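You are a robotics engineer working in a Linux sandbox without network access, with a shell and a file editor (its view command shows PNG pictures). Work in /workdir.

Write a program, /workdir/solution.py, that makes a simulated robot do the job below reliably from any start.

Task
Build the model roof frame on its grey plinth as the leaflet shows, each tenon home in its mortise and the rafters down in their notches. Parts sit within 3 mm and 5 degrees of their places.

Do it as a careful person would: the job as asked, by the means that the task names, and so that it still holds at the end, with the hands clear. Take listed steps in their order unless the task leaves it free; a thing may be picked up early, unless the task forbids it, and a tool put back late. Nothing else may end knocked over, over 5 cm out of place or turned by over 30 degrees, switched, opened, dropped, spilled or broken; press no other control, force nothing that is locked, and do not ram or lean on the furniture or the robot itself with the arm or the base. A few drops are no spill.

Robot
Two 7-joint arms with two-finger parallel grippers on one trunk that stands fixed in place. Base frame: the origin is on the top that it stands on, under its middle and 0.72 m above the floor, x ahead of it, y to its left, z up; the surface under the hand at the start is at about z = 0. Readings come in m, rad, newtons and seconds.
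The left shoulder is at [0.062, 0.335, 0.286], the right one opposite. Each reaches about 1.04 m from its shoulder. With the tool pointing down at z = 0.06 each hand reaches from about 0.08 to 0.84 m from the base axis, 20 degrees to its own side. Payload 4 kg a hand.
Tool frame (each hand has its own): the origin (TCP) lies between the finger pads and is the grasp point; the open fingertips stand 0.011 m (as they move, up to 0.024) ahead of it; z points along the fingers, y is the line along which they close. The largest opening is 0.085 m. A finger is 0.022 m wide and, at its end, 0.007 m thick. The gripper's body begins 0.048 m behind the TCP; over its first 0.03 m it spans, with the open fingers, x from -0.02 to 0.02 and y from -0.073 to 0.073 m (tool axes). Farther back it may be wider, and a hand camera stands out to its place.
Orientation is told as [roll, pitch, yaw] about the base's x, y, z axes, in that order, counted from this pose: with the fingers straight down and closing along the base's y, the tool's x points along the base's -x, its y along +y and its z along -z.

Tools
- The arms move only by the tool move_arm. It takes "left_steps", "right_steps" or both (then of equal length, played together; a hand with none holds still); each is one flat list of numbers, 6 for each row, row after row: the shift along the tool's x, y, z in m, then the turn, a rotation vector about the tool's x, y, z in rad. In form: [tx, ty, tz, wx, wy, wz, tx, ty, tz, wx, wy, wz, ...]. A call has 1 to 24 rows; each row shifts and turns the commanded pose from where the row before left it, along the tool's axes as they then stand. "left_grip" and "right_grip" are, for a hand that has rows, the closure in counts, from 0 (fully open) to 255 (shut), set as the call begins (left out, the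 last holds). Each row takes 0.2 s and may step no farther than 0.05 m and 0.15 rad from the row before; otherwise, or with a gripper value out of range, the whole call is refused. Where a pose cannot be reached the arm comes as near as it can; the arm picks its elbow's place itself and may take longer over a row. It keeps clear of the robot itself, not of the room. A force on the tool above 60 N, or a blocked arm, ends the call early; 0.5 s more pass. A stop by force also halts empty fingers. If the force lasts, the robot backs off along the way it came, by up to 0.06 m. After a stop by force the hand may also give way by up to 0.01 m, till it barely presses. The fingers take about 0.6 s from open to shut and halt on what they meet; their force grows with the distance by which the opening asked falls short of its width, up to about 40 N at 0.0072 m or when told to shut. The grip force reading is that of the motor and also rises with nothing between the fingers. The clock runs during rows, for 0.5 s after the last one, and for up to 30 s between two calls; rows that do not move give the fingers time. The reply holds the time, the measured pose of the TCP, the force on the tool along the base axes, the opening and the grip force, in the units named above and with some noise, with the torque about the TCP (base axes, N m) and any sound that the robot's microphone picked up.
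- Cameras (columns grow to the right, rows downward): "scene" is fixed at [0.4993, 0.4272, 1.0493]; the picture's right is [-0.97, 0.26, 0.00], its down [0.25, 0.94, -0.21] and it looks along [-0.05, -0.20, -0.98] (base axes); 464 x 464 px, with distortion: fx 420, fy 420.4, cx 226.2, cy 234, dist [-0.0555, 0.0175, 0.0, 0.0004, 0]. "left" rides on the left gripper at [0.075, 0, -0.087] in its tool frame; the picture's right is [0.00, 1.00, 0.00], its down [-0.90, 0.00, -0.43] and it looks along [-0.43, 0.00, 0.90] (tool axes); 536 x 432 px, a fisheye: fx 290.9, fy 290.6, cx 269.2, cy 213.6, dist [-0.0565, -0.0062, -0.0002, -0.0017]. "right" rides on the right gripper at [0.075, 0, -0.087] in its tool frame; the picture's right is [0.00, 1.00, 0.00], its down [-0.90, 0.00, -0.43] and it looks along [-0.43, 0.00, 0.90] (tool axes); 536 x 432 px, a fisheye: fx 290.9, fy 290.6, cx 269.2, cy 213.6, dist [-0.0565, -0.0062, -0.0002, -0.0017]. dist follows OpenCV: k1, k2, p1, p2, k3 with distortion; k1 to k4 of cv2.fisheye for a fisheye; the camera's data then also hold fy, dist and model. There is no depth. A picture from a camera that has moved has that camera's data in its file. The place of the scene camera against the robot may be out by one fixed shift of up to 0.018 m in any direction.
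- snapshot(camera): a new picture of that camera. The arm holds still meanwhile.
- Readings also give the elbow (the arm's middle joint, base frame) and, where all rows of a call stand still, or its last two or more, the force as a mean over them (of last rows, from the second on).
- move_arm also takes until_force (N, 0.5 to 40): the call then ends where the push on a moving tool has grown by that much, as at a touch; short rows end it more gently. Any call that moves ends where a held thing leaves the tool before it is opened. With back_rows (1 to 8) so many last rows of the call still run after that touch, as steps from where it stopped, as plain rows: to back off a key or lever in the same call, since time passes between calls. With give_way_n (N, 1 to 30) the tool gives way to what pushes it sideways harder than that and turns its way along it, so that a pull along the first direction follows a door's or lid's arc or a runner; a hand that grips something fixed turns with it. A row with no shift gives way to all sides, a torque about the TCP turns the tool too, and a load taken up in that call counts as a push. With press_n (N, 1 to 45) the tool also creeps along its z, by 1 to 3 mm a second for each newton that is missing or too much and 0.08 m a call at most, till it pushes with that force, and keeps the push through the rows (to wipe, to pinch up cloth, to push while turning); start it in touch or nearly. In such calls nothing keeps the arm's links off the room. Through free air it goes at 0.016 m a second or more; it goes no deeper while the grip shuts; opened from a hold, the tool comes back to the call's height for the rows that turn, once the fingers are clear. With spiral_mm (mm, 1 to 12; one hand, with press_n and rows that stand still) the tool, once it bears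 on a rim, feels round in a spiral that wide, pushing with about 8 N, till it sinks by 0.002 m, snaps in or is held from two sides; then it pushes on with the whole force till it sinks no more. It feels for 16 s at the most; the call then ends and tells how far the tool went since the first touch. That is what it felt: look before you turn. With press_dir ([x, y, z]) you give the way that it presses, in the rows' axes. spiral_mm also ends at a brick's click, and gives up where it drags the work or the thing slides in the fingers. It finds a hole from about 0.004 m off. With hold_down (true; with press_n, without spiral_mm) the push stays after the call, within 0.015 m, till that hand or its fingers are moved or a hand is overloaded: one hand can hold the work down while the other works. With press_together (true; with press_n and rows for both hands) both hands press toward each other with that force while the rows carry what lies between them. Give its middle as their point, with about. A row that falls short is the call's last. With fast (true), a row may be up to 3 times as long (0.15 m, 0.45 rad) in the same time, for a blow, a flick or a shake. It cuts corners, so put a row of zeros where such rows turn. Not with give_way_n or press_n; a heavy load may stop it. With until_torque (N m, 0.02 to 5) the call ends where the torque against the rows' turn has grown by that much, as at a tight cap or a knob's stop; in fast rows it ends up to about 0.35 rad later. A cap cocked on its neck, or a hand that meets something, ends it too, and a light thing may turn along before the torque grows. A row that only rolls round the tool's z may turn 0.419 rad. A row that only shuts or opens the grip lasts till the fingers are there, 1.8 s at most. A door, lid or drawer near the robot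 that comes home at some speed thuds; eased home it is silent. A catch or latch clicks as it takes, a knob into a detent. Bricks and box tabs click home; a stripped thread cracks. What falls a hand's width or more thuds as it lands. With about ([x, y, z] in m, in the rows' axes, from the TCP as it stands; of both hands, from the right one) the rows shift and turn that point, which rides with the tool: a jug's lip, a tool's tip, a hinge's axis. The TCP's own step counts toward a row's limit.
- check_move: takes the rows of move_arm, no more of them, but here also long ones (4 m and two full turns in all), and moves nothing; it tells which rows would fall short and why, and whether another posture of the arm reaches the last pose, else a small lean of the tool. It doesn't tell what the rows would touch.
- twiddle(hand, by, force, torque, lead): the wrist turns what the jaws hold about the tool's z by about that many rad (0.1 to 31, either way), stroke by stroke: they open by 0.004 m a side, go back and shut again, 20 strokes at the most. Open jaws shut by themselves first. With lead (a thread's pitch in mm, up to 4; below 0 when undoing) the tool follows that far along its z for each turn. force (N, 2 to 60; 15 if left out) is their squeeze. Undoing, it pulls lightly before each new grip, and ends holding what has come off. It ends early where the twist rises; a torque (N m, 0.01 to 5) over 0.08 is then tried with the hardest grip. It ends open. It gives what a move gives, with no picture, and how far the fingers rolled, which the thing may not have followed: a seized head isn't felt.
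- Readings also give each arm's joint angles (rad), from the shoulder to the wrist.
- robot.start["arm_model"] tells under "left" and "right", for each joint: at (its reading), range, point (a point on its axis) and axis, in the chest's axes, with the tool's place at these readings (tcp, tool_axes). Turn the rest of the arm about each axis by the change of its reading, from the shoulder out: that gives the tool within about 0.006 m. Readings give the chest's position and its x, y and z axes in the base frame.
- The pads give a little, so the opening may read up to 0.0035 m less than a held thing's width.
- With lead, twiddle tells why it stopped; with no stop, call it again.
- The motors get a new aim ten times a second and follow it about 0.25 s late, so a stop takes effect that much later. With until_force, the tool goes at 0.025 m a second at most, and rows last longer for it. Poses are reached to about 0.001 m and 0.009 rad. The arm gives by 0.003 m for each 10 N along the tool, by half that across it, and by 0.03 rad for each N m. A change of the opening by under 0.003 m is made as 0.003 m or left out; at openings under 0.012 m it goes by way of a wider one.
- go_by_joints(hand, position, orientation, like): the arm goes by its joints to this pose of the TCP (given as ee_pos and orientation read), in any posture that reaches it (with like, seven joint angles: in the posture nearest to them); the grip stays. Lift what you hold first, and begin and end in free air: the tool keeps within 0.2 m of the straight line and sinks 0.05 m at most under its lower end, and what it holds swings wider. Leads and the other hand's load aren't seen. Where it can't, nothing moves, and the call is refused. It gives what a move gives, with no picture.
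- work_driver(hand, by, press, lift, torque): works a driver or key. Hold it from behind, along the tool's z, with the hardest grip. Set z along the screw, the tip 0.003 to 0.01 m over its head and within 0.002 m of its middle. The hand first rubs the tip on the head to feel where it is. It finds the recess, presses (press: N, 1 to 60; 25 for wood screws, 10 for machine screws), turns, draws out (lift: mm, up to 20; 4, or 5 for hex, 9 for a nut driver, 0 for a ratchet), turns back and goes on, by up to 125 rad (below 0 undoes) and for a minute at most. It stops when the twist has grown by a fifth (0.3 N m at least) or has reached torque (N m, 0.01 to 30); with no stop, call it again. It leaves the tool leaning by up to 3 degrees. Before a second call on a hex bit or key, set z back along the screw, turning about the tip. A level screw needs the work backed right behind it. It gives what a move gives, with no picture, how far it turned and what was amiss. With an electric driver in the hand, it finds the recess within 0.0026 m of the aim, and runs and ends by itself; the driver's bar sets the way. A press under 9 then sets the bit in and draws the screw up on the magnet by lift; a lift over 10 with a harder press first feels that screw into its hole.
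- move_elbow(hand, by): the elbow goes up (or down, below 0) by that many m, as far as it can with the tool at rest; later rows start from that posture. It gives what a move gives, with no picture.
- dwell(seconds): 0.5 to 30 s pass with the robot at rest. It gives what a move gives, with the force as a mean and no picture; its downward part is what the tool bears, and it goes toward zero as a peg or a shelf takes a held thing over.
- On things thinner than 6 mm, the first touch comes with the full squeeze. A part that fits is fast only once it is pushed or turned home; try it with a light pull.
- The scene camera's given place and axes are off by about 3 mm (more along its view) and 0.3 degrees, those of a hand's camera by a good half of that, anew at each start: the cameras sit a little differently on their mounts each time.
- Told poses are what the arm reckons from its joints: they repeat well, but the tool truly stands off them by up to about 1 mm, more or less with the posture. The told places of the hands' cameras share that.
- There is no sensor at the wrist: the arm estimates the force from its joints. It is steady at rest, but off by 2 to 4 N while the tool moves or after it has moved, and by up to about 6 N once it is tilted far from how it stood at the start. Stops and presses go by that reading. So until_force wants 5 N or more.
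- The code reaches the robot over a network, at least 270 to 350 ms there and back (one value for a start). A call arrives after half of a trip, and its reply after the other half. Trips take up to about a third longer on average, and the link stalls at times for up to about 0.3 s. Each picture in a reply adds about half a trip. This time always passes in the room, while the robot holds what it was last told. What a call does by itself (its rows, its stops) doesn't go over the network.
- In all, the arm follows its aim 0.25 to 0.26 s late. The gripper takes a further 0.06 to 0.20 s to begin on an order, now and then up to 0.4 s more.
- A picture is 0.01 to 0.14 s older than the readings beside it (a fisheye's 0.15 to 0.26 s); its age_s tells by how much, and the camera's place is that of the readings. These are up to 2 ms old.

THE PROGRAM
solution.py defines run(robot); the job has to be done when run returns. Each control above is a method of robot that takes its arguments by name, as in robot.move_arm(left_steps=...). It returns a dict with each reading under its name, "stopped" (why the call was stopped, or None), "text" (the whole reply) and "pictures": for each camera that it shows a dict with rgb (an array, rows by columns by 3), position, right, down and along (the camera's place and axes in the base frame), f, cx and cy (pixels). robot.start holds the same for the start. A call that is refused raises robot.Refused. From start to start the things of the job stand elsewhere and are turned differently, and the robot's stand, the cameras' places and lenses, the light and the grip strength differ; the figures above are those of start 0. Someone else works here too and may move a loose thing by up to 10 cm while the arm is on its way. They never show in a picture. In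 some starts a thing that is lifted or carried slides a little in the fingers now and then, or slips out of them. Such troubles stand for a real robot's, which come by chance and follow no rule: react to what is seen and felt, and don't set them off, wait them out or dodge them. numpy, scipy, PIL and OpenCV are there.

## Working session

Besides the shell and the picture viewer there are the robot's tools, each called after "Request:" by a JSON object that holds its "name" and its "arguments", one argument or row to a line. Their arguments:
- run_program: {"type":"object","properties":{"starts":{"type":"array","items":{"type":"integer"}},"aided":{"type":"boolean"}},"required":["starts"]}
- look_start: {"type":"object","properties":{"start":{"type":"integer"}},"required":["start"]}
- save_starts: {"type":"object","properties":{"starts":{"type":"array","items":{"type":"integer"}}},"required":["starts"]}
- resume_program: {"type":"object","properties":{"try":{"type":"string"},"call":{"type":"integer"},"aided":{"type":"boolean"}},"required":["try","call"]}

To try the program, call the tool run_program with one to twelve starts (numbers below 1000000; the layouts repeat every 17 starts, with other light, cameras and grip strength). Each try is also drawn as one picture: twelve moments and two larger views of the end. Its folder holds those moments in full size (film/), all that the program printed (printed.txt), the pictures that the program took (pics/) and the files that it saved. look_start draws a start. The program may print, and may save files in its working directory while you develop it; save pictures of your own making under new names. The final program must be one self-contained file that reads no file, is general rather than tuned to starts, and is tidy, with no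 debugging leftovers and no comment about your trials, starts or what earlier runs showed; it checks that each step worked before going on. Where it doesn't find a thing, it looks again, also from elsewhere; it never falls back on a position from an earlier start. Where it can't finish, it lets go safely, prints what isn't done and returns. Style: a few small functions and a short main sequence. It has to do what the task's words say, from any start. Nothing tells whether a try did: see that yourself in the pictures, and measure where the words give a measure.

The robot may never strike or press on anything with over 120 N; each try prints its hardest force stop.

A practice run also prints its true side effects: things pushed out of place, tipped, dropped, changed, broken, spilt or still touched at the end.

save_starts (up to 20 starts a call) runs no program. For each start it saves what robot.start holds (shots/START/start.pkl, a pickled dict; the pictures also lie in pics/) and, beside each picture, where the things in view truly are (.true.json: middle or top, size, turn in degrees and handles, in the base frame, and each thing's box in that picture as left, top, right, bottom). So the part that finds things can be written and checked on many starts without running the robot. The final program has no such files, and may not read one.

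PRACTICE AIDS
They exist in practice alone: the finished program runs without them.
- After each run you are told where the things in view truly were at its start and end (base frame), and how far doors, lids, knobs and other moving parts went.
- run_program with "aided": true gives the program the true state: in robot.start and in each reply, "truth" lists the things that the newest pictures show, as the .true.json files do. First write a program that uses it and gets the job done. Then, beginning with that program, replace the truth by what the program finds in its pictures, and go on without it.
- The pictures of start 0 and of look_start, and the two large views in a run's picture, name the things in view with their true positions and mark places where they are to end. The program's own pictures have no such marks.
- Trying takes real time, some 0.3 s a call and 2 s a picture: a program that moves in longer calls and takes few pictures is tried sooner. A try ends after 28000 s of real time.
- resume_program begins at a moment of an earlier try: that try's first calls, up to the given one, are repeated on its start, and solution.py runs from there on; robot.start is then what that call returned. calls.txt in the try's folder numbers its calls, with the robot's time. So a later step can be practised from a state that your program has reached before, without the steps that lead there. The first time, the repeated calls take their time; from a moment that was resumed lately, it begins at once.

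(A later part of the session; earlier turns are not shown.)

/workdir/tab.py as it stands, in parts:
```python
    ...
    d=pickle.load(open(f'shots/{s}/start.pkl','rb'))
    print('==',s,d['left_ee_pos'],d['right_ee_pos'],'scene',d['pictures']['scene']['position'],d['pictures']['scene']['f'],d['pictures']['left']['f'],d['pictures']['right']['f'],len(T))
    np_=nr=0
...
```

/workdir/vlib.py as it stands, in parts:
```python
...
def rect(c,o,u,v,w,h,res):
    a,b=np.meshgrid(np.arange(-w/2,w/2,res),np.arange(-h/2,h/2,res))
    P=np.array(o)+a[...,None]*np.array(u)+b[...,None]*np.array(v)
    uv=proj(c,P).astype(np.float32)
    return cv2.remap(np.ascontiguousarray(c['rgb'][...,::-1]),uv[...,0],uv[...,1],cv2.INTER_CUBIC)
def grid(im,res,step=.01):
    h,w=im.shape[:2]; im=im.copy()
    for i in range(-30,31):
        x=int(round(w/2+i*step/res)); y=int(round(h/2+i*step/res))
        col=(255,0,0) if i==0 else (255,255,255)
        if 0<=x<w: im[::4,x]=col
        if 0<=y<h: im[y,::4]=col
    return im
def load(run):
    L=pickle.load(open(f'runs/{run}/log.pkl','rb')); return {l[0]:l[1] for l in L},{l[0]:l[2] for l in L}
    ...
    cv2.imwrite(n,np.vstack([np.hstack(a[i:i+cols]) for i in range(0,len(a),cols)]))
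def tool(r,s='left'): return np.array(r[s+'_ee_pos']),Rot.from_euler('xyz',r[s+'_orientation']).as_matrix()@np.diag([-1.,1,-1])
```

View /workdir/v/a.png

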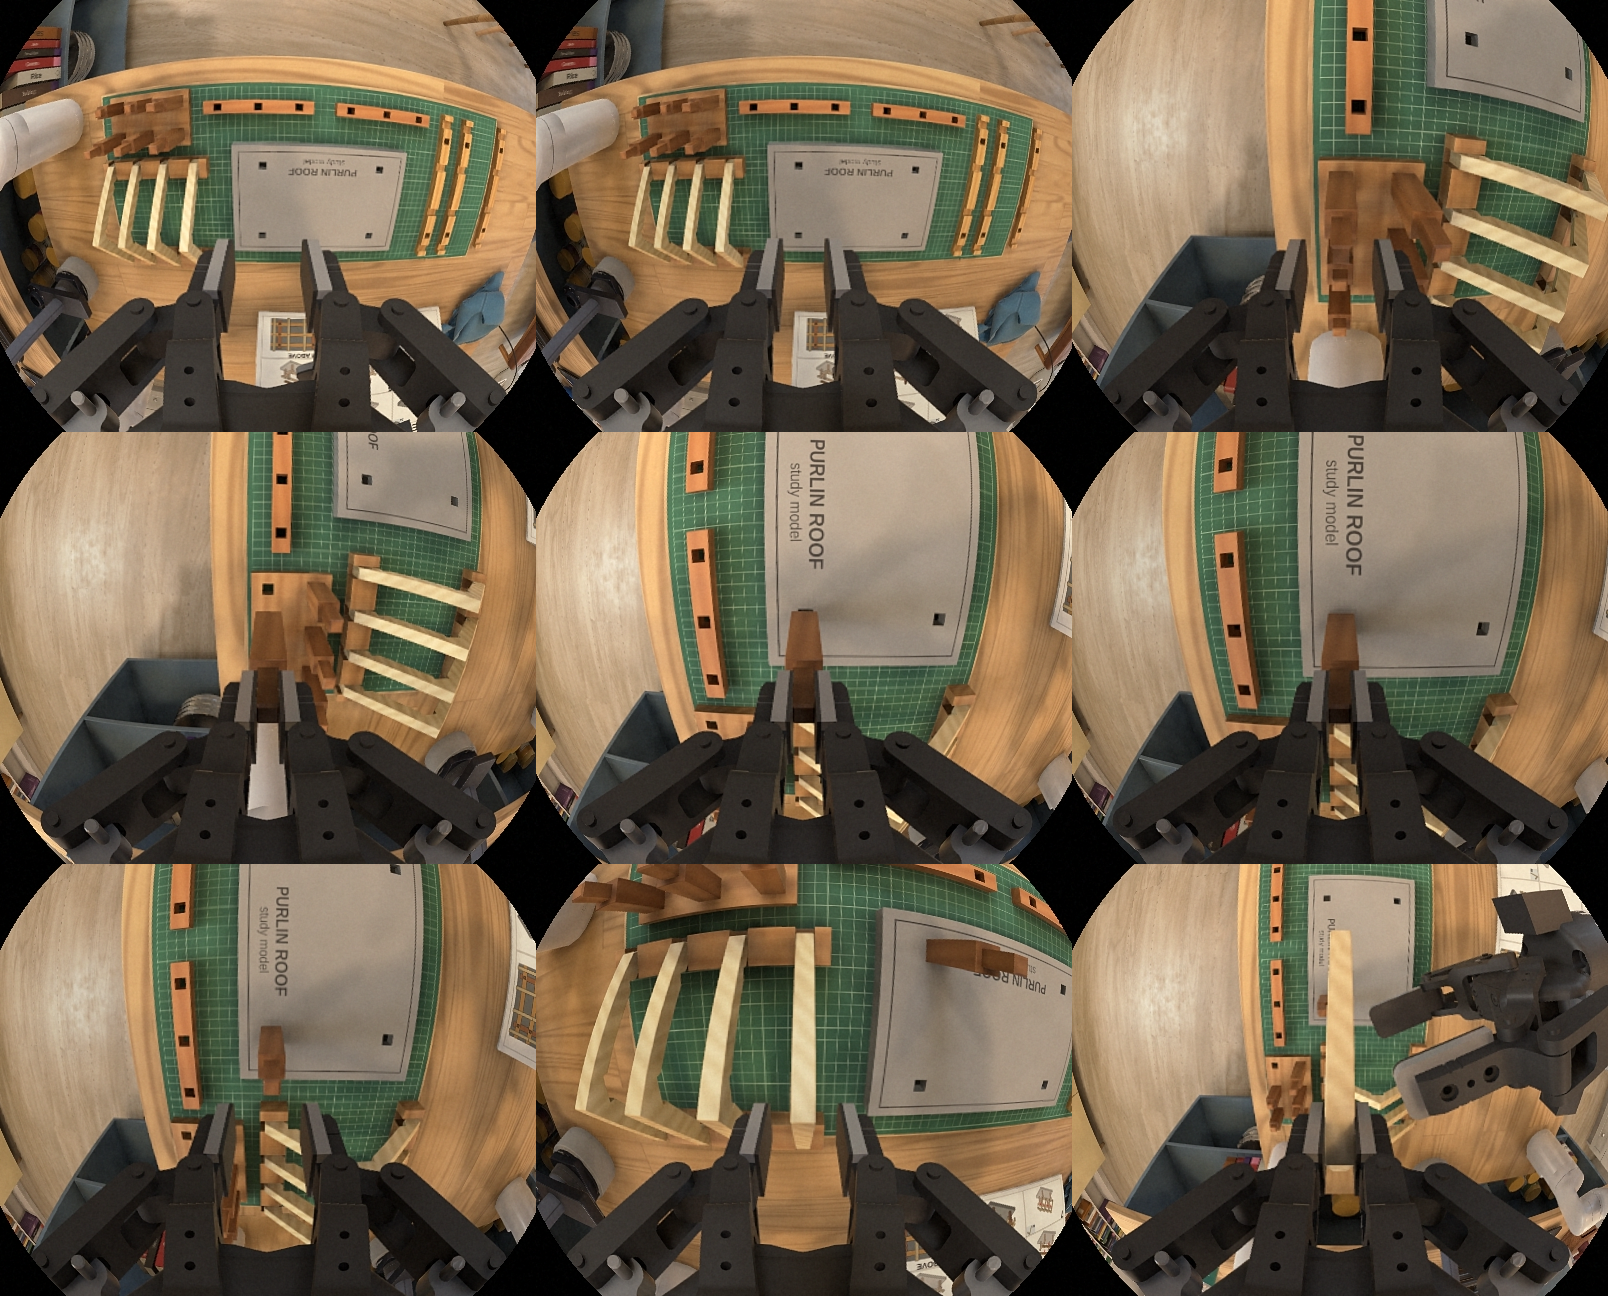

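View /workdir/v/b.png

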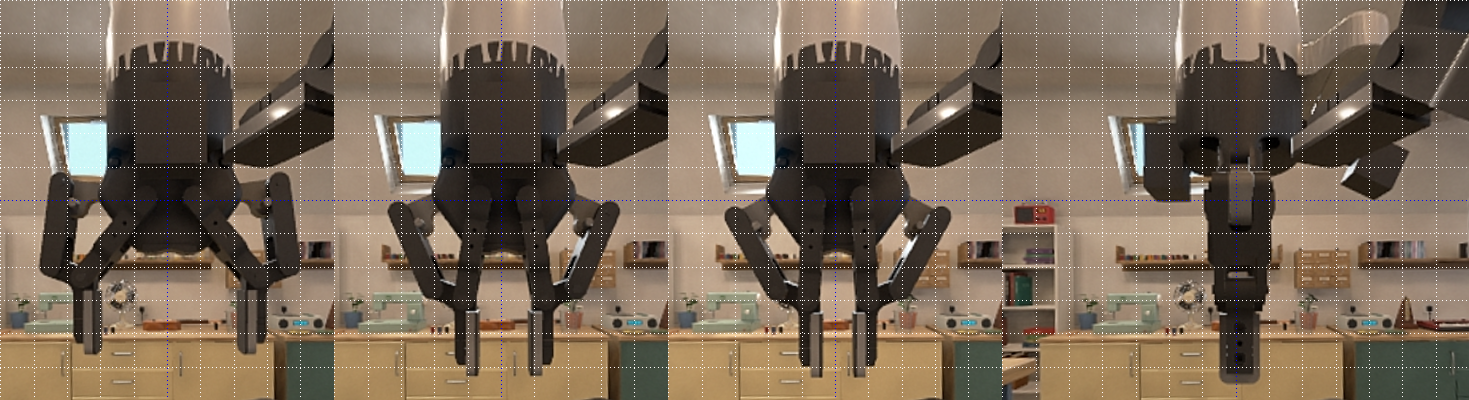

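```bash
cd /workdir; python3 -c "
from vlib import *
C,Rd=load('005_start0')
p,R=tool(Rd['post_side']); print(p,C['post_side']['position'])
a=grid(rect(C['post_side'],p+[0,-.009,-.05],[1,0,0],[0,0,-1],.05,.14,.0002),.0002,.01)
p,R=tool(Rd['post45_side'])
a2=grid(rect(C['post45_side'],p+[0,0,-.05],[1,0,0],[0,0,-1],.05,.14,.0002),.0002,.01)
p,R=tool(Rd['rafter_side'])
b=grid(rect(C['rafter_side'],p+[0,-.006,-.055],[1,0,0],[0,0,-1],.2,.14,.0002),.0002,.01)
n=min(len(a),len(b))
cv2.imwrite('v/a.png',np.hstack([a[:n],a2[:n],b[:n]]))
"
```

```text
[0.4197 0.22   0.4005] [0.4209 0.0792 0.3589]
```

View /workdir/v/a.png

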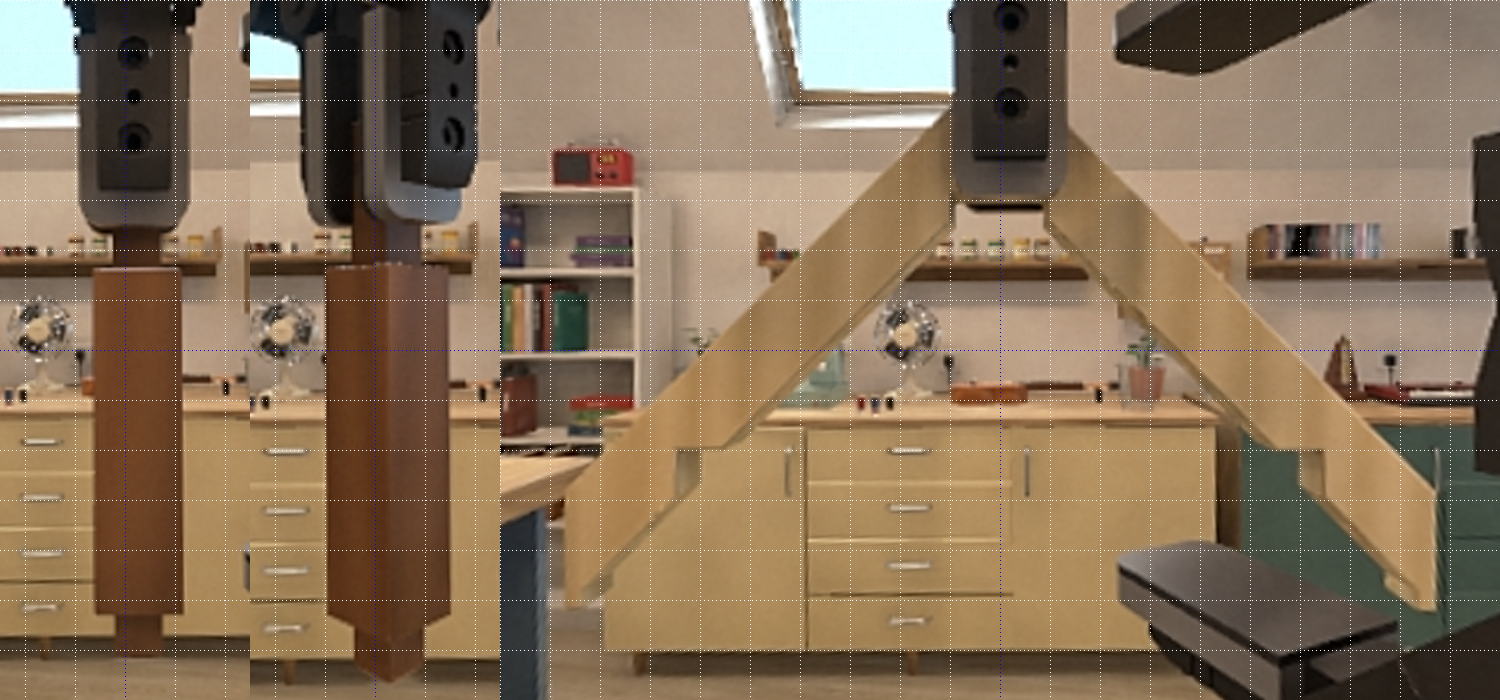

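```bash
cd /workdir
mkdir -p src; cat > src/a_head.py <<'E'
"""Builds the model roof frame. Lengths are in mm, poses are 4x4 matrices in the base frame."""
import itertools

import cv2
import numpy as np
from scipy.spatial import cKDTree
from scipy.spatial.transform import Rotation

X, Y, Z = np.eye(3)


# ---------------------------------------------------------------- poses

def shift(x=0., y=0., z=0.):
    T = np.eye(4)
    T[:3, 3] = x, y, z
    return T


def twist(d):
    """Pose from a shift and a rotation vector."""
    T = shift(*d[:3])
    T[:3, :3] = cv2.Rodrigues(np.array(d[3:], float))[0]
    return T


def turn(axis, degrees):
    return twist(np.r_[0, 0, 0, np.radians(degrees) * np.asarray(axis)])


def inv(T):
    return np.linalg.inv(T)


def gap(A, B):
    """Shift and rotation vector that lead from pose A to pose B, in A's axes."""
    D = inv(A) @ B
    return np.r_[D[:3, 3], Rotation.from_matrix(D[:3, :3]).as_rotvec()]


def apply(T, points):
    return np.asarray(points, float) @ T[:3, :3].T + T[:3, 3]


def norm(v):
    return np.linalg.norm(v, axis=-1)


def heading(T):
    return np.degrees(np.arctan2(T[1, 0], T[0, 0]))


def spread(mm, degrees):
    """Uncertainty of a pose along and about its own axes."""
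    return np.r_[np.broadcast_to(mm, 3), np.radians(np.broadcast_to(degrees, 3))]


E
cat > src/b_shapes.py <<'E'
# ---------------------------------------------------------------- shapes of the parts

MORTISE = 10.7


def box(centre, size, pitch=0.):
    return shift(*centre) @ turn(Y, pitch), np.array(size, float) / 2


def prism(outline, width):
    """Edges (start, end, normals of both faces, concave) of an anticlockwise x-z outline drawn out along y."""
    corners = [np.array([x, 0., z]) for x, z in outline]
    sides = [b - a for a, b in zip(corners, corners[1:] + corners[:1])]
    normals = [np.array([s[2], 0, -s[0]]) / norm(s) for s in sides]
    edges = []
    for i, (a, side, normal) in enumerate(zip(corners, sides, normals)):
        half = Y * width / 2
        edges += [(a + s * half, a + side + s * half, normal, s * Y, False) for s in (-1, 1)]
        edges.append((a - half, a + half, normal, normals[i - 1], side @ normals[i - 1] > 0))
    return edges


def slab(length, width, bottom, top):
    return prism([(-length / 2, bottom), (length / 2, bottom), (length / 2, top), (-length / 2, top)], width)


def rims(centres, z, up):
    ring = np.array([(-1, -1, 0), (1, -1, 0), (1, 1, 0), (-1, 1, 0), (-1, -1, 0)]) * MORTISE / 2
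    return [(a + (x, y, z), b + (x, y, z), up * Z, up * Z, False)
            for x, y in centres for a, b in zip(ring, ring[1:])]


class Shape:
    """Points along a part's edges, to be matched with pictures, and the boxes that fill it."""

    def __init__(self, name, edges, boxes):
        self.name, self.boxes = name, boxes
        rows = []
        for number, (a, b, n1, n2, concave) in enumerate(edges):
            length = norm(b - a)
            count = int(np.clip(length / 3, 1, 6 + length / 7))
            for s in (np.arange(count) + .5) / count:
                rows.append(np.r_[a + s * (b - a), (b - a) / length, n1, n2, concave, number, length])
        rows = np.array(rows)
        self.points, self.tangents, self.n1, self.n2 = np.split(rows[:, :12], 4, axis=1)
        self.concave, self.edge, self.length = rows[:, 12] > 0, rows[:, 13], rows[:, 14]
        self.low, self.high = self.points.min(0), self.points.max(0)


def post_shape(name, foot, body, head):
    levels = np.cumsum([0, foot, body, head]) - (foot + body + head) / 2
    pieces = list(zip((10, 18, 10), levels, levels[1:]))
    edges = [e for w, a, b in pieces for e in slab(w, w, a, b)
             if w == 18 or not (e[0][2] == e[1][2] and e[0][2] in levels[1:3])]
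    return Shape(name, edges, [box((0, 0, (a + b) / 2), (w, w, b - a)) for w, a, b in pieces])


def tie_shape():
    edges = slab(150, 18, -8, 8) + rims([(-55, 0), (0, 0), (55, 0)], 8, 1) + rims([(-55, 0), (55, 0)], -8, -1)
    return Shape('tie beam', edges, [box((0, 0, 0), (150, 18, 16))])


def purlin_shape(notch=13.2, floor=0.):
    cuts = [x + s * notch / 2 for x in NOTCHES for s in (-1, 1)]
    top = [(x, z) for i, x in enumerate(cuts) for z in ((floor, 8) if i % 2 else (8, floor))]
    edges = prism([(-128, 8), (-128, -8), (128, -8), (128, 8)] + top[::-1], 18)
    edges += rims([(-85, 0), (85, 0)], 8, 1) + rims([(-85, 0), (85, 0)], -8, -1)
    ends = np.reshape([-128] + cuts + [128], (-1, 2))
    lands = [box(((a + b) / 2, 0, 0), (b - a, 18, 16)) for a, b in ends]
    return Shape('notched beam', edges, [box((0, 0, (floor - 8) / 2), (256, 18, floor + 8))] + lands)


def rafter_shape():
    half = [(9.6, 26), (9.6, 21), (54.6, -24), (64.6, -24), (64.6, -34), (84, -53.4), (84, -56), (88, -56), (88, -32)]
    outline = half + [(0, 56)] + [(-x, z) for x, z in half[::-1]]
    legs = [box((s * 41, 0, 2.4), (108, 12, 18), s * 45) for s in (-1, 1)]
    return Shape('rafter pair', prism(outline, 12), legs + [box((0, 0, 42), (19, 12, 19), 45)])


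NOTCHES = (-112, -40, 40, 112)
SOCKETS = [(x, y) for x in (-85, 85) for y in (-55, 55)]
PLINTH = Shape('plinth', slab(256, 168, -22, 0) + rims(SOCKETS, 0, 1), [box((0, 0, -11), (256, 168, 22))])
LONG = post_shape('long post', 10, 70, 31)
SHORT = post_shape('short post', 11, 50, 15)
TIE, PURLIN, RAFTER = tie_shape(), purlin_shape(), rafter_shape()


def hand_boxes(opening):
    """The gripper and its camera in the tool's frame."""
    tip = 24.5 - 13.5 * (opening / 85) ** 3
    inner = opening / 2
    boxes = [box((0, 0, -74), (40, 134 + opening / 5, 46)), box((0, 0, -200), (84, 84, 215)),
             box((83, 0, -100), (40, 44, 40)), box((-42, 0, -103), (28, 40, 46))]
    for s in (-1, 1):
        boxes += [box((0, s * (inner + 3.8), tip - 19), (22, 7.6, 38)),
                  box((0, s * (inner + 7.3), tip - 25), (18, 14.6, 38)),
                  box((0, s * (inner + 12), tip - 50), (34, 26, 20)),
                  box((0, s * (inner + 50) / 2, tip - 69), (38, 50 - inner + opening / 2, 20))]
    return boxes


def placed(T, boxes):
    return [(T @ frame, half) for frame, half in boxes]


def hidden(points, eye, boxes):
    """Which points lie behind or inside any of the boxes, seen from the eye."""
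    out = np.zeros(len(points), bool)
    for frame, half in boxes:
        start = (points - frame[:3, 3]) @ frame[:3, :3]
        ray = (eye - frame[:3, 3]) @ frame[:3, :3] - start + 1e-9
        a, b = (-half - start) / ray, (half - start) / ray
        out |= np.maximum(np.minimum(a, b).max(1), 0) < np.minimum(np.maximum(a, b).min(1), 1)
    return out


def grown(boxes, by):
    return [(frame, half + by) for frame, half in boxes]


E
cat > src/c_vision.py <<'E'
# ---------------------------------------------------------------- fitting shapes to pictures

class Frame:
    """A pose that the pictures may adjust."""

    def __init__(self, T):
        self.T = T


class Part(Frame):
    """A part; while it is held, its pose counts from the tool."""

    def __init__(self, shape, T, held=False):
        self.shape, self.T, self.held = shape, T, held

    def boxes(self):
        return placed(self.T, self.shape.boxes)


def camera_pose(picture):
    axes = np.array([picture['right'], picture['down'], picture['along']], float).T
    T = shift(*np.array(picture['position']) * 1000)
    T[:3, :3] = Rotation.from_matrix(axes).as_matrix()
    return T


class View(Frame):
    """A picture, with the pose of the tool that carried the camera on its mount."""

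    def __init__(self, picture, tool, mount, opening=None):
        self.lens, self.told, self.T, self.mount = picture, tool, tool, mount
        self.rgb = picture['rgb'].astype(np.float32)
        self.hand = [] if opening is None else hand_boxes(opening)
        self.fisheye = picture.get('model') == 'fisheye'

    def camera(self):
        return self.T @ self.mount.T

    def pose_of(self, part):
        return self.T @ part.T if part.held else part.T

    def project(self, points):
        x, y, z = np.moveaxis(apply(inv(self.camera()), points), -1, 0)
        k = self.lens.get('dist', np.zeros(5))
        if self.fisheye:
            r = np.hypot(x, y) + 1e-9
            angle = np.minimum(np.arctan2(r, z), 1.4)
            scale = angle * np.polyval(np.r_[k[3::-1], 1], angle ** 2) / r
            u, v = x * scale, y * scale
        else:
            x, y = x / z, y / z
            r2 = x * x + y * y
            scale = np.polyval([k[4], k[1], k[0], 1], r2)
            u = x * scale + 2 * k[2] * x * y + k[3] * (r2 + 2 * x * x)
            v = y * scale + 2 * k[3] * x * y + k[2] * (r2 + 2 * y * y)
        f = self.lens['f']
        return np.stack([u * f + self.lens['cx'], v * self.lens.get('fy', f) + self.lens['cy']], -1)

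    def covers(self, uv, margin=5):
        size = np.array(self.rgb.shape[1::-1])
        inside = ((uv > margin) & (uv < size - 1 - margin)).all(-1)
        return inside & (norm(uv - (self.lens['cx'], self.lens['cy'])) < 268 - margin) if self.fisheye else inside

    def sample(self, uv, image=None):
        flat = uv.reshape(len(uv), -1, 2).astype(np.float32)
        out = cv2.remap(self.rgb if image is None else image, flat[..., 0], flat[..., 1], cv2.INTER_LINEAR)
        return out.reshape(*uv.shape[:-1], -1)


def image_lines(view, points, tangents):
    """Where edge points fall in a picture, and the directions along and across the edge there."""
    uv = view.project(points)
    along = view.project(points + .1 * tangents) - uv
    scale = norm(along)[:, None] + 1e-12
    along = along / scale
    return uv, along, along[:, ::-1] * (1, -1), scale[:, 0] * 10


def visible(view, part, others=()):
    """Indices of the part's edge points that the picture should show clearly."""
    shape, T, eye = part.shape, view.pose_of(part), view.camera()[:3, 3]
    sight = apply(inv(T), eye) - shape.points
    front1, front2 = (sight * shape.n1).sum(1) > 0, (sight * shape.n2).sum(1) > 0
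    index = np.flatnonzero(np.where(shape.concave, front1 & front2, front1 | front2))
    points = apply(T, shape.points[index])
    uv, along, across, scale = image_lines(view, points, shape.tangents[index] @ T[:3, :3].T)
    cover = grown(placed(T, shape.boxes), -.15) + grown(placed(view.T, view.hand), 1.)
    for other in others:
        if other is not part:
            cover += grown(placed(view.pose_of(other), other.shape.boxes), -.15)
    keep = view.covers(uv) & (scale * shape.length[index] > 3) & ~hidden(points, eye, cover)
    index, uv, along, across = index[keep], uv[keep], along[keep], across[keep]
    if len(index) < 2:
        return index
    i, j = cKDTree(uv).query_pairs(9, output_type='ndarray').T
    apart = abs(((uv[i] - uv[j]) * across[i]).sum(1))
    crowded = (shape.edge[index[i]] != shape.edge[index[j]]) & (abs((along[i] * along[j]).sum(1)) > .97) \
        & (apart > .4) & (apart < 2.2)
    return np.delete(index, np.r_[i[crowded], j[crowded]])


def find_edges(view, uv, along, across, reach):
    """Offset (px) across each line to the best colour step nearby, and that step's strength."""
    offsets = np.arange(-np.ceil(reach) - 1.5, np.ceil(reach) + 1.6, .5)
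    spots = uv[:, None, None] + offsets[:, None, None] * across[:, None, None] \
        + np.array([-1.5, -.5, .5, 1.5])[:, None] * along[:, None, None]
    profile = view.sample(spots).mean(2)
    steps = norm(profile[:, 4:] - profile[:, :-4])
    before, step, after, offsets = steps[:, :-2], steps[:, 1:-1], steps[:, 2:], offsets[3:-3]
    worth = np.sqrt(step) * (step >= before) * (step > after) * np.exp(-(offsets / reach) ** 2)
    rows, best = np.arange(len(uv)), worth.argmax(1)
    a, b, c = before[rows, best], step[rows, best], after[rows, best]
    fraction = np.clip((c - a) / np.maximum(2 * (2 * b - a - c), 1e-6), -.5, .5)
    return offsets[best] + .5 * fraction, b * (worth[rows, best] > 0)


def edge_terms(view, part, index, reach):
    """Edge points, how their picture offsets change as they move, the offsets and their weights."""
    T = view.pose_of(part)
    points = apply(T, part.shape.points[index])
    uv, along, across, _ = image_lines(view, points, part.shape.tangents[index] @ T[:3, :3].T)
    slope = ((view.project(points[:, None] + .1 * np.eye(3)) - uv[:, None]) * across[:, None]).sum(-1) * 10
    offset, strength = find_edges(view, uv, along, across, reach)
    weight = strength ** 2 / (strength ** 2 + 20 ** 2) / (1 + (offset / (.3 * reach)) ** 2) ** 2
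    return points, slope, offset, weight


def adjust(views, parts, free, others=(), reaches=(5, 4, 3, 2.5, 2, 1.5, 1.5, 1.2, 1.2)):
    """Moves the free frames ({frame: spread}) until the parts' edges lie on those in the pictures."""
    frames = list(free)
    priors = [frame.T.copy() for frame in frames]
    firmness = np.concatenate([free[frame] for frame in frames]) ** -2.
    for step, reach in enumerate(reaches):
        if step % 4 == 0:
            seen = [(v, p, visible(v, p, [*parts, *others])) for v in views for p in parts]
        matrix = np.diag(firmness)
        pull = firmness * np.concatenate([gap(frame.T, prior) for frame, prior in zip(frames, priors)])
        for view, part, index in seen:
            if len(index) == 0:
                continue
            points, slope, offset, weight = edge_terms(view, part, index, reach)
            links = {part: (view.pose_of(part), 1), view.mount: (view.camera(), -1), view: (view.T, part.held - 1)}
            rows = np.zeros((len(index), len(frames), 6))
            for frame, (T, sign) in links.items():
                if frame in free:
                    lever = np.cross(points - T[:3, 3], slope)
                    rows[:, frames.index(frame)] = sign * np.c_[slope @ T[:3, :3], lever @ T[:3, :3]]
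            rows, weight = rows.reshape(len(index), -1), weight / (.25 + .15 * reach) ** 2
            matrix += rows.T @ (rows * weight[:, None])
            pull += rows.T @ (offset * weight)
        for frame, change in zip(frames, np.linalg.solve(matrix, pull).reshape(-1, 6)):
            frame.T = frame.T @ twist(change)


def support(views, part, others=()):
    """Share of the part's visible edge points that lie on an edge in the pictures, and their number."""
    hits = []
    for view in views:
        index = visible(view, part, others)
        if len(index):
            T = view.pose_of(part)
            lines = image_lines(view, apply(T, part.shape.points[index]), part.shape.tangents[index] @ T[:3, :3].T)
            offset, strength = find_edges(view, *lines[:3], 1.2)
            hits += list(np.clip((strength - 5) / 10, 0, 1) * (abs(offset) < .8))
    return (np.mean(hits) if hits else 0.), len(hits)


E
cat > dev.py <<'E'
import glob,pickle,sys
for f in sorted(glob.glob('/workdir/src/*.py')): exec(compile(open(f).read(),f,'exec'))
from vlib import load,sheet,rect,grid
np.set_printoptions(precision=2,suppress=True,linewidth=170)
def told_tool(r,s='left'):
    T=shift(*np.array(r[s+'_ee_pos'])*1000); T[:3,:3]=Rotation.from_euler('xyz',r[s+'_orientation']).as_matrix()@np.diag([-1.,1,-1]); return T
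def draw(view,parts,others=(),s=2,crop=None):
    im=cv2.resize(view.rgb[...,::-1].astype(np.uint8),None,fx=s,fy=s,interpolation=cv2.INTER_CUBIC)
    for p in parts:
        idx=visible(view,p,[*parts,*others])
        if not len(idx): continue
        pts,sl,off,w=edge_terms(view,p,idx,1.5); uv=view.project(pts)
        for (u,v),o,ww in zip(uv,off,w):
            cv2.circle(im,(int(((u+.5)*s-.5)*16),int(((v+.5)*s-.5)*16)),16,(255,255,0) if ww>.2 else (255,0,255),-1,cv2.LINE_AA,4)
    if crop is not None: im=im[crop[1]*s:crop[3]*s,crop[0]*s:crop[2]*s]
    return im
def show(T): 
    return '%s %s'%(T[:3,3],Rotation.from_matrix(T[:3,:3]).as_euler('xyz',degrees=True))
def deg(g): return np.r_[g[:3],np.degrees(g[3:])]
E
cat > t1.py <<'E'
from dev import *
import time
C,Rd=load('004_start0'); C2,Rd2=load('005_start0')
ms=np.array([inv(told_tool(Rd[k]))@camera_pose(C[k]) for k in C])
np.set_printoptions(precision=4);print(ms.mean(0));np.set_printoptions(precision=2)
M=shift(75,0,-87)@turn(Y,-25.5)@turn(Z,90)
print(np.array([deg(gap(M,m)) for m in ms]).mean(0))
mount=Frame(M.copy())
V={k:View(C[k],camera_pose(C[k])@inv(M),mount,Rd[k]['left_width']*1000) for k in ['over','plinth','mortise','posts','rafters','rafters3','leaf4','tie']}
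V.update({k:View(C2[k],camera_pose(C2[k])@inv(M),mount,Rd2[k]['left_width']*1000) for k in ['open30_own','above','held1','flat_own']})
P=Part(PLINTH,shift(496,188,31)@turn(Z,-.4))
t=time.time()
adjust(list(V.values()),[P],{P:spread(5,2),mount:spread(3,.5)},reaches=(8,8,6,5,4,3,2,2))
print(show(P.T),deg(gap(M,mount.T)),time.time()-t)
adjust(list(V.values()),[P],{P:spread(5,2),mount:spread(3,.5),**{v:spread(.5,.1) for v in V.values()}})
print(show(P.T),deg(gap(M,mount.T)),time.time()-t)
for k,v in V.items():
    idx=visible(v,P); pts,sl,off,w=edge_terms(v,P,idx,1.2)
    print(k,deg(gap(v.told,v.T)),support([v],P),'rms',np.sqrt((off**2*w).sum()/w.sum()).round(3))
# apparent mortise size
for k,v in V.items():
    idx=visible(v,P); pts,sl,off,w=edge_terms(v,P,idx,1.5); q=PLINTH.points[idx]; out=[]
    for sx,sy in SOCKETS:
        d=q-(sx,sy,0); m=norm(d)<9
        if m.sum()<8: continue
        o=np.where(abs(d[m])>5.3,np.sign(d[m]),0); g=(sl[m]*o).sum(1)
        out.append((round(np.mean(abs(g)),2),round(MORTISE+2*np.median(off[m]/g),2)))
    print(k,np.array(out).ravel())
pickle.dump((P.T,mount.T),open('cal0.pkl','wb'))
print('steps')
for k in ['above']+['step%d'%i for i in range(14)]+['touch']:
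    v=View(C2[k],camera_pose(C2[k])@inv(M),mount,10)
    H=Part(LONG,shift(0,0,58.5)@turn(X,180),True)
    adjust([v],[P,H],{v:spread(1,.2),H:spread((2,.5,1),(.5,2,.5))})
    print(k,np.array(Rd2[k]['left_ee_pos'])*1000,v.told[:3,3],deg(gap(v.told,v.T)),'tip',apply(inv(P.T)@v.T@H.T,(0,0,-55.5)),deg(gap(shift(0,0,58.5)@turn(X,180),H.T)))
cv2.imwrite('v/a.png',np.hstack([draw(V['plinth'],[P],crop=(100,0,450,400)),draw(v,[P,H],crop=(150,0,500,400))]))
E
python3 t1.py
```

```text
[[ -0.0014  -0.9021  -0.4315  74.1855]
 [  1.      -0.0014  -0.0004  -0.3941]
 [ -0.0003  -0.4315   0.9021 -87.6624]
 [  0.       0.       0.       1.    ]]
[-0.39  1.02 -0.25 -0.06 -0.02  0.08]
[496. 188.  31.] [ 0.   0.  -0.4] [ 0. -0.  0. -0. -0.  0.] 0.016959428787231445
[496. 188.  31.] [ 0.   0.  -0.4] [ 0. -0.  0. -0. -0.  0.] 0.045743465423583984Traceback (most recent call last):
  File "/workdir/t1.py", line 18, in <module>
    idx=visible(v,P); pts,sl,off,w=edge_terms(v,P,idx,1.2)
                                   ~~~~~~~~~~^^^^^^^^^^^^^
  File "/workdir/src/c_vision.py", line 123, in edge_terms
    offset, strength = find_edges(view, uv, along, across, reach)
                       ~~~~~~~~~~^^^^^^^^^^^^^^^^^^^^^^^^^^^^^^^^
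  File "/workdir/src/c_vision.py", line 107, in find_edges
    profile = view.sample(spots).mean(2)
              ~~~~~~~~~~~^^^^^^^
  File "/workdir/src/c_vision.py", line 65, in sample
    flat = uv.reshape(len(uv), -1, 2).astype(np.float32)
           ~~~~~~~~~~^^^^^^^^^^^^^^^^
ValueError: cannot reshape array of size 0 into shape (0,newaxis,2)
```

```bash
cd /workdir; python3 - <<'E'
import re
s=open('src/b_shapes.py').read()
s=s.replace('''    """The gripper and its camera in the tool's frame."""''','''    """The camera, then the gripper, in the tool's frame."""''')
s=s.replace('''    boxes = [box((0, 0, -74), (40, 134 + opening / 5, 46)), box((0, 0, -200), (84, 84, 215)),
             box((83, 0, -100), (40, 44, 40)), box((-42, 0, -103), (28, 40, 46))]''','''    boxes = [box((83, 0, -100), (40, 44, 40)), box((-42, 0, -103), (28, 40, 46)),
             box((0, 0, -74), (40, 134 + opening / 5, 46)), box((0, 0, -200), (84, 84, 215))]''')
open('src/b_shapes.py','w').write(s)
s=open('src/c_vision.py').read()
s=s.replace("else hand_boxes(opening)","else hand_boxes(opening)[1:]")
open('src/c_vision.py','w').write(s)
s=open('t1.py').read()
s=s.replace("mount=Frame(M.copy())","M=M@twist(np.array([gap(M,m) for m in ms]).mean(0)); mount=Frame(M.copy())")
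open('t1.py','w').write(s)
E
python3 t1.py | tail -n +6
```

```text
[496.95 187.5   30.95] [ 0.   -0.08 -0.55] [ 0.92  0.06  1.07 -0.06  0.1  -0.09] 0.126662015914917
[496.94 187.6   31.21] [-0.01 -0.12 -0.49] [ 1.32  0.34  0.96 -0.02  0.05 -0.19] 0.2690126895904541
over [ 0.27  0.16 -0.17 -0.03  0.06 -0.02] (np.float32(1.0), 192) rms 0.118
plinth [ 0.22 -0.05  0.07  0.03 -0.07  0.01] (np.float32(1.0), 156) rms 0.146
mortise [ 0.01 -0.11 -0.03 -0.02  0.   -0.01] (np.float32(1.0), 86) rms 0.132
posts [ 0.16 -0.03 -0.03  0.06  0.01  0.01] (np.float32(0.77917784), 187) rms 0.153
rafters [ 0.19  0.22  0.41 -0.01  0.08 -0.02] (np.float32(0.7776192), 134) rms 0.129
rafters3 [-0.27 -0.57 -0.08  0.03  0.01 -0.  ] (np.float32(0.9667251), 267) rms 0.116
leaf4 [ 0.16  0.05 -0.08 -0.    0.01  0.05] (np.float32(0.9830508), 59) rms 0.087
tie [-0.45  0.1  -0.43  0.01 -0.   -0.05] (np.float32(0.85294116), 68) rms 0.146
open30_own [-0.05  0.01  0.01 -0.01 -0.01  0.02] (np.float32(0.90829694), 229) rms 0.146
above [-0.12 -0.15 -0.05  0.01 -0.   -0.01] (np.float32(0.9093311), 109) rms 0.118
held1 [ 0.06 -0.16 -0.14 -0.01 -0.03  0.03] (np.float32(0.9352518), 139) rms 0.145
flat_own [-0.19  0.55  0.5  -0.04 -0.06 -0.01] (np.float32(0.98156685), 217) rms 0.173
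over [ 1.06 10.71  1.1  10.35  0.86 10.92  0.88 10.63]
plinth [ 1.5  10.83  1.51 10.78  1.01 10.7   1.02 10.82]
mortise [ 1.39 10.87  2.14 10.76]
posts [ 0.7  10.79  0.86 10.79  0.55 10.36]
rafters [ 0.88 11.21  0.81 10.73]
rafters3 [ 1.13 10.66  0.9  10.68  0.65 10.26  0.54 10.56]
leaf4 [ 1.62 10.55]
tie [ 1.65 10.74]
open30_own [ 0.61 10.48  0.71 10.25  0.55 10.03  0.63 10.46]
above [ 1.08 10.58  1.29 10.19]
held1 [ 0.7  10.93  0.92 10.63]
flat_own [ 0.66 10.62  0.72 10.11  0.64 10.66  0.71  9.95]
steps
above [412.  243.5 149.8] [412.02 243.66 149.57] [-0.16 -0.16 -0.03  0.    0.   -0.02] tip [-86.05  55.25   3.76] [-0.43 -0.19 -0.82  0.06  0.35 -0.03]
step0 [411.9 243.7 150.1] [412.22 243.68 149.77] [-0.06 -0.31 -0.14  0.01 -0.02  0.01] tip [-85.8   55.46   4.12] [-0.34 -0.16 -0.78  0.05  0.44 -0.05]
step1 [412.4 243.6 149.9] [412.82 243.38 149.77] [-0.22 -0.48 -0.02 -0.03 -0.01 -0.01] tip [-85.45  55.32   3.91] [-0.44 -0.18 -0.86  0.09  0.45 -0.04]
step2 [412.4 243.5 150.1] [412.82 243.38 149.77] [-0.21 -0.46 -0.06 -0.03 -0.   -0.  ] tip [-85.38  55.29   3.98] [-0.44 -0.15 -0.83  0.06  0.4  -0.04]
step3 [412.4 243.5 150.1] [412.82 243.38 149.76] [-0.24 -0.47 -0.07 -0.04 -0.   -0.01] tip [-85.28  55.27   4.23] [-0.24 -0.17 -0.59  0.07  0.5  -0.03]
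step4 [412.4 243.5 150.1] [412.82 243.38 149.77] [-0.24 -0.45 -0.06 -0.04  0.   -0.01] tip [-85.36  55.32   4.12] [-0.32 -0.15 -0.68  0.12  0.49 -0.04]
step5 [412.4 243.5 150.1] [412.82 243.38 149.77] [-0.23 -0.46 -0.07 -0.03  0.   -0.01] tip [-85.41  55.38   4.01] [-0.4  -0.14 -0.82  0.15  0.46 -0.04]
step6 [412.4 243.5 150.1] [412.82 243.38 149.76] [-0.22 -0.47 -0.07 -0.04 -0.   -0.01] tip [-85.35  55.36   4.06] [-0.35 -0.15 -0.75  0.14  0.47 -0.03]
step7 [412.4 243.5 150.1] [412.82 243.38 149.77] [-0.19 -0.48 -0.07 -0.04 -0.01 -0.  ] tip [-85.05  55.34   4.47] [-0.75 -0.14 -0.35  0.1  -0.25 -0.03]
step8 [412.4 243.5 150.1] [412.82 243.38 149.77] [-0.18 -0.48 -0.08 -0.03 -0.01 -0.  ] tip [-85.01  55.36   4.47] [-0.76 -0.15 -0.35  0.12 -0.29 -0.01]
step9 [412.4 243.5 150.1] [412.82 243.38 149.76] [-0.21 -0.47 -0.07 -0.03 -0.   -0.  ] tip [-84.96  55.37   4.59] [-0.75 -0.14 -0.23  0.11 -0.35 -0.  ]
step10 [411.5 244.9 150.1] [411.93 244.67 149.76] [ 0.06 -0.34 -0.23  0.03 -0.02 -0.  ] tip [-85.97  56.62   4.14] [-0.38 -0.15 -0.84  0.14  0.41 -0.07]
step11 [411.6 244.8 150.1] [411.91 244.67 149.67] [ 0.05 -0.37 -0.23  0.02 -0.01  0.  ] tip [-85.95  56.65   4.15] [-0.31 -0.14 -0.74  0.14  0.41 -0.06]
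step12 [412.5 243.6 149.8] [412.5  243.38 149.48] [-0.06 -0.39 -0.06 -0.03  0.03 -0.02] tip [-85.07  55.32   4.21] [-0.84 -0.13 -0.32  0.15 -0.46  0.  ]
step13 [412.4 243.7 149.8] [412.51 243.37 149.57] [-0.06 -0.48 -0.03 -0.03  0.02 -0.02] tip [-85.14  55.39   4.15] [-0.86 -0.11 -0.44  0.15 -0.4  -0.01]
touch [411.9 243.3 136.5] [412.38 243.49 136.1 ] [-0.19 -0.42 -0.06 -0.07 -0.    0.01] tip [-85.6   55.07  -9.69] [-0.27 -0.23 -0.83 -0.07  0.29  0.01]
```

```bash
cd /workdir; cat > t2.py <<'E'
from dev import *
C2,Rd2=load('005_start0')
for k in ['above']+['step%d'%i for i in range(14)]+['touch']:
    r=Rd2[k]; print(k,np.degrees(r['left_joint angles']),r['left_ee_pos'],r['left_orientation'],C2[k]['position']*1000,(C2[k]['along']*1e4).round())
E
python3 t2.py
```

```text
above [ 27.67  19.82  18.11 116.08  -8.48  45.32  -4.58] [0.412, 0.2435, 0.1498] [0.0, 0.0, 3.14] [486.  244.1 237.4] [-4294.    -3. -9031.]
step0 [ 27.62  19.71  17.99 116.08  -8.48  45.38  -4.53] [0.4119, 0.2437, 0.1501] [0.0, 0.0, 3.14] [486.2 244.1 237.6] [-4294.    -1. -9031.]
step1 [ 27.5   19.82  17.99 116.02  -8.48  45.38  -4.53] [0.4124, 0.2436, 0.1499] [0.0, 0.0, 3.141] [486.8 243.8 237.6] [-4294.    -0. -9031.]
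step2 [ 27.62  19.82  17.99 116.02  -8.48  45.38  -4.53] [0.4124, 0.2435, 0.1501] [0.0, 0.0, 3.141] [486.8 243.8 237.6] [-4294.    -0. -9031.]
step3 [ 27.62  19.82  17.99 116.02  -8.48  45.38  -4.53] [0.4124, 0.2435, 0.1501] [0.0, 0.0, 3.141] [486.8 243.8 237.6] [-4293.    -0. -9031.]
step4 [ 27.62  19.82  17.99 116.02  -8.48  45.38  -4.53] [0.4124, 0.2435, 0.1501] [0.0, 0.0, 3.141] [486.8 243.8 237.6] [-4294.    -0. -9031.]
step5 [ 27.62  19.82  17.99 116.02  -8.48  45.38  -4.53] [0.4124, 0.2435, 0.1501] [0.0, 0.0, 3.141] [486.8 243.8 237.6] [-4294.    -0. -9031.]
step6 [ 27.62  19.82  17.99 116.02  -8.48  45.38  -4.53] [0.4124, 0.2435, 0.1501] [0.0, 0.0, 3.141] [486.8 243.8 237.6] [-4293.    -0. -9031.]
step7 [ 27.62  19.82  17.99 116.02  -8.48  45.38  -4.53] [0.4124, 0.2435, 0.1501] [0.0, 0.0, 3.141] [486.8 243.8 237.6] [-4294.    -0. -9031.]
step8 [ 27.62  19.82  17.99 116.02  -8.48  45.38  -4.53] [0.4124, 0.2435, 0.1501] [0.0, 0.0, 3.141] [486.8 243.8 237.6] [-4294.    -0. -9031.]
step9 [ 27.62  19.82  17.99 116.02  -8.48  45.38  -4.53] [0.4124, 0.2435, 0.1501] [0.0, 0.0, 3.141] [486.8 243.8 237.6] [-4293.    -0. -9031.]
step10 [ 27.39  19.71  17.99 116.2   -8.48  45.32  -4.41] [0.4115, 0.2449, 0.1501] [0.0, 0.0, 3.141] [485.9 245.1 237.6] [-4293.    -2. -9032.]
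step11 [ 27.39  19.71  17.99 116.2   -8.48  45.32  -4.41] [0.4116, 0.2448, 0.1501] [0.0, 0.0, 3.141] [485.9 245.1 237.5] [-4295.    -2. -9031.]
step12 [ 27.62  19.82  17.99 116.02  -8.48  45.38  -4.53] [0.4125, 0.2436, 0.1498] [0.0, 0.0, 3.14] [486.5 243.8 237.3] [-4296.    -1. -9030.]
step13 [ 27.5   19.82  17.99 116.02  -8.48  45.38  -4.53] [0.4124, 0.2437, 0.1498] [0.0, 0.0, 3.141] [486.5 243.8 237.4] [-4295.    -2. -9031.]
touch [ 26.99  21.31  17.42 117.23  -9.28  42.91  -3.78] [0.4119, 0.2433, 0.1365] [0.0, 0.0, 3.141] [486.4 243.9 223.9] [-4298.    -0. -9029.]
```

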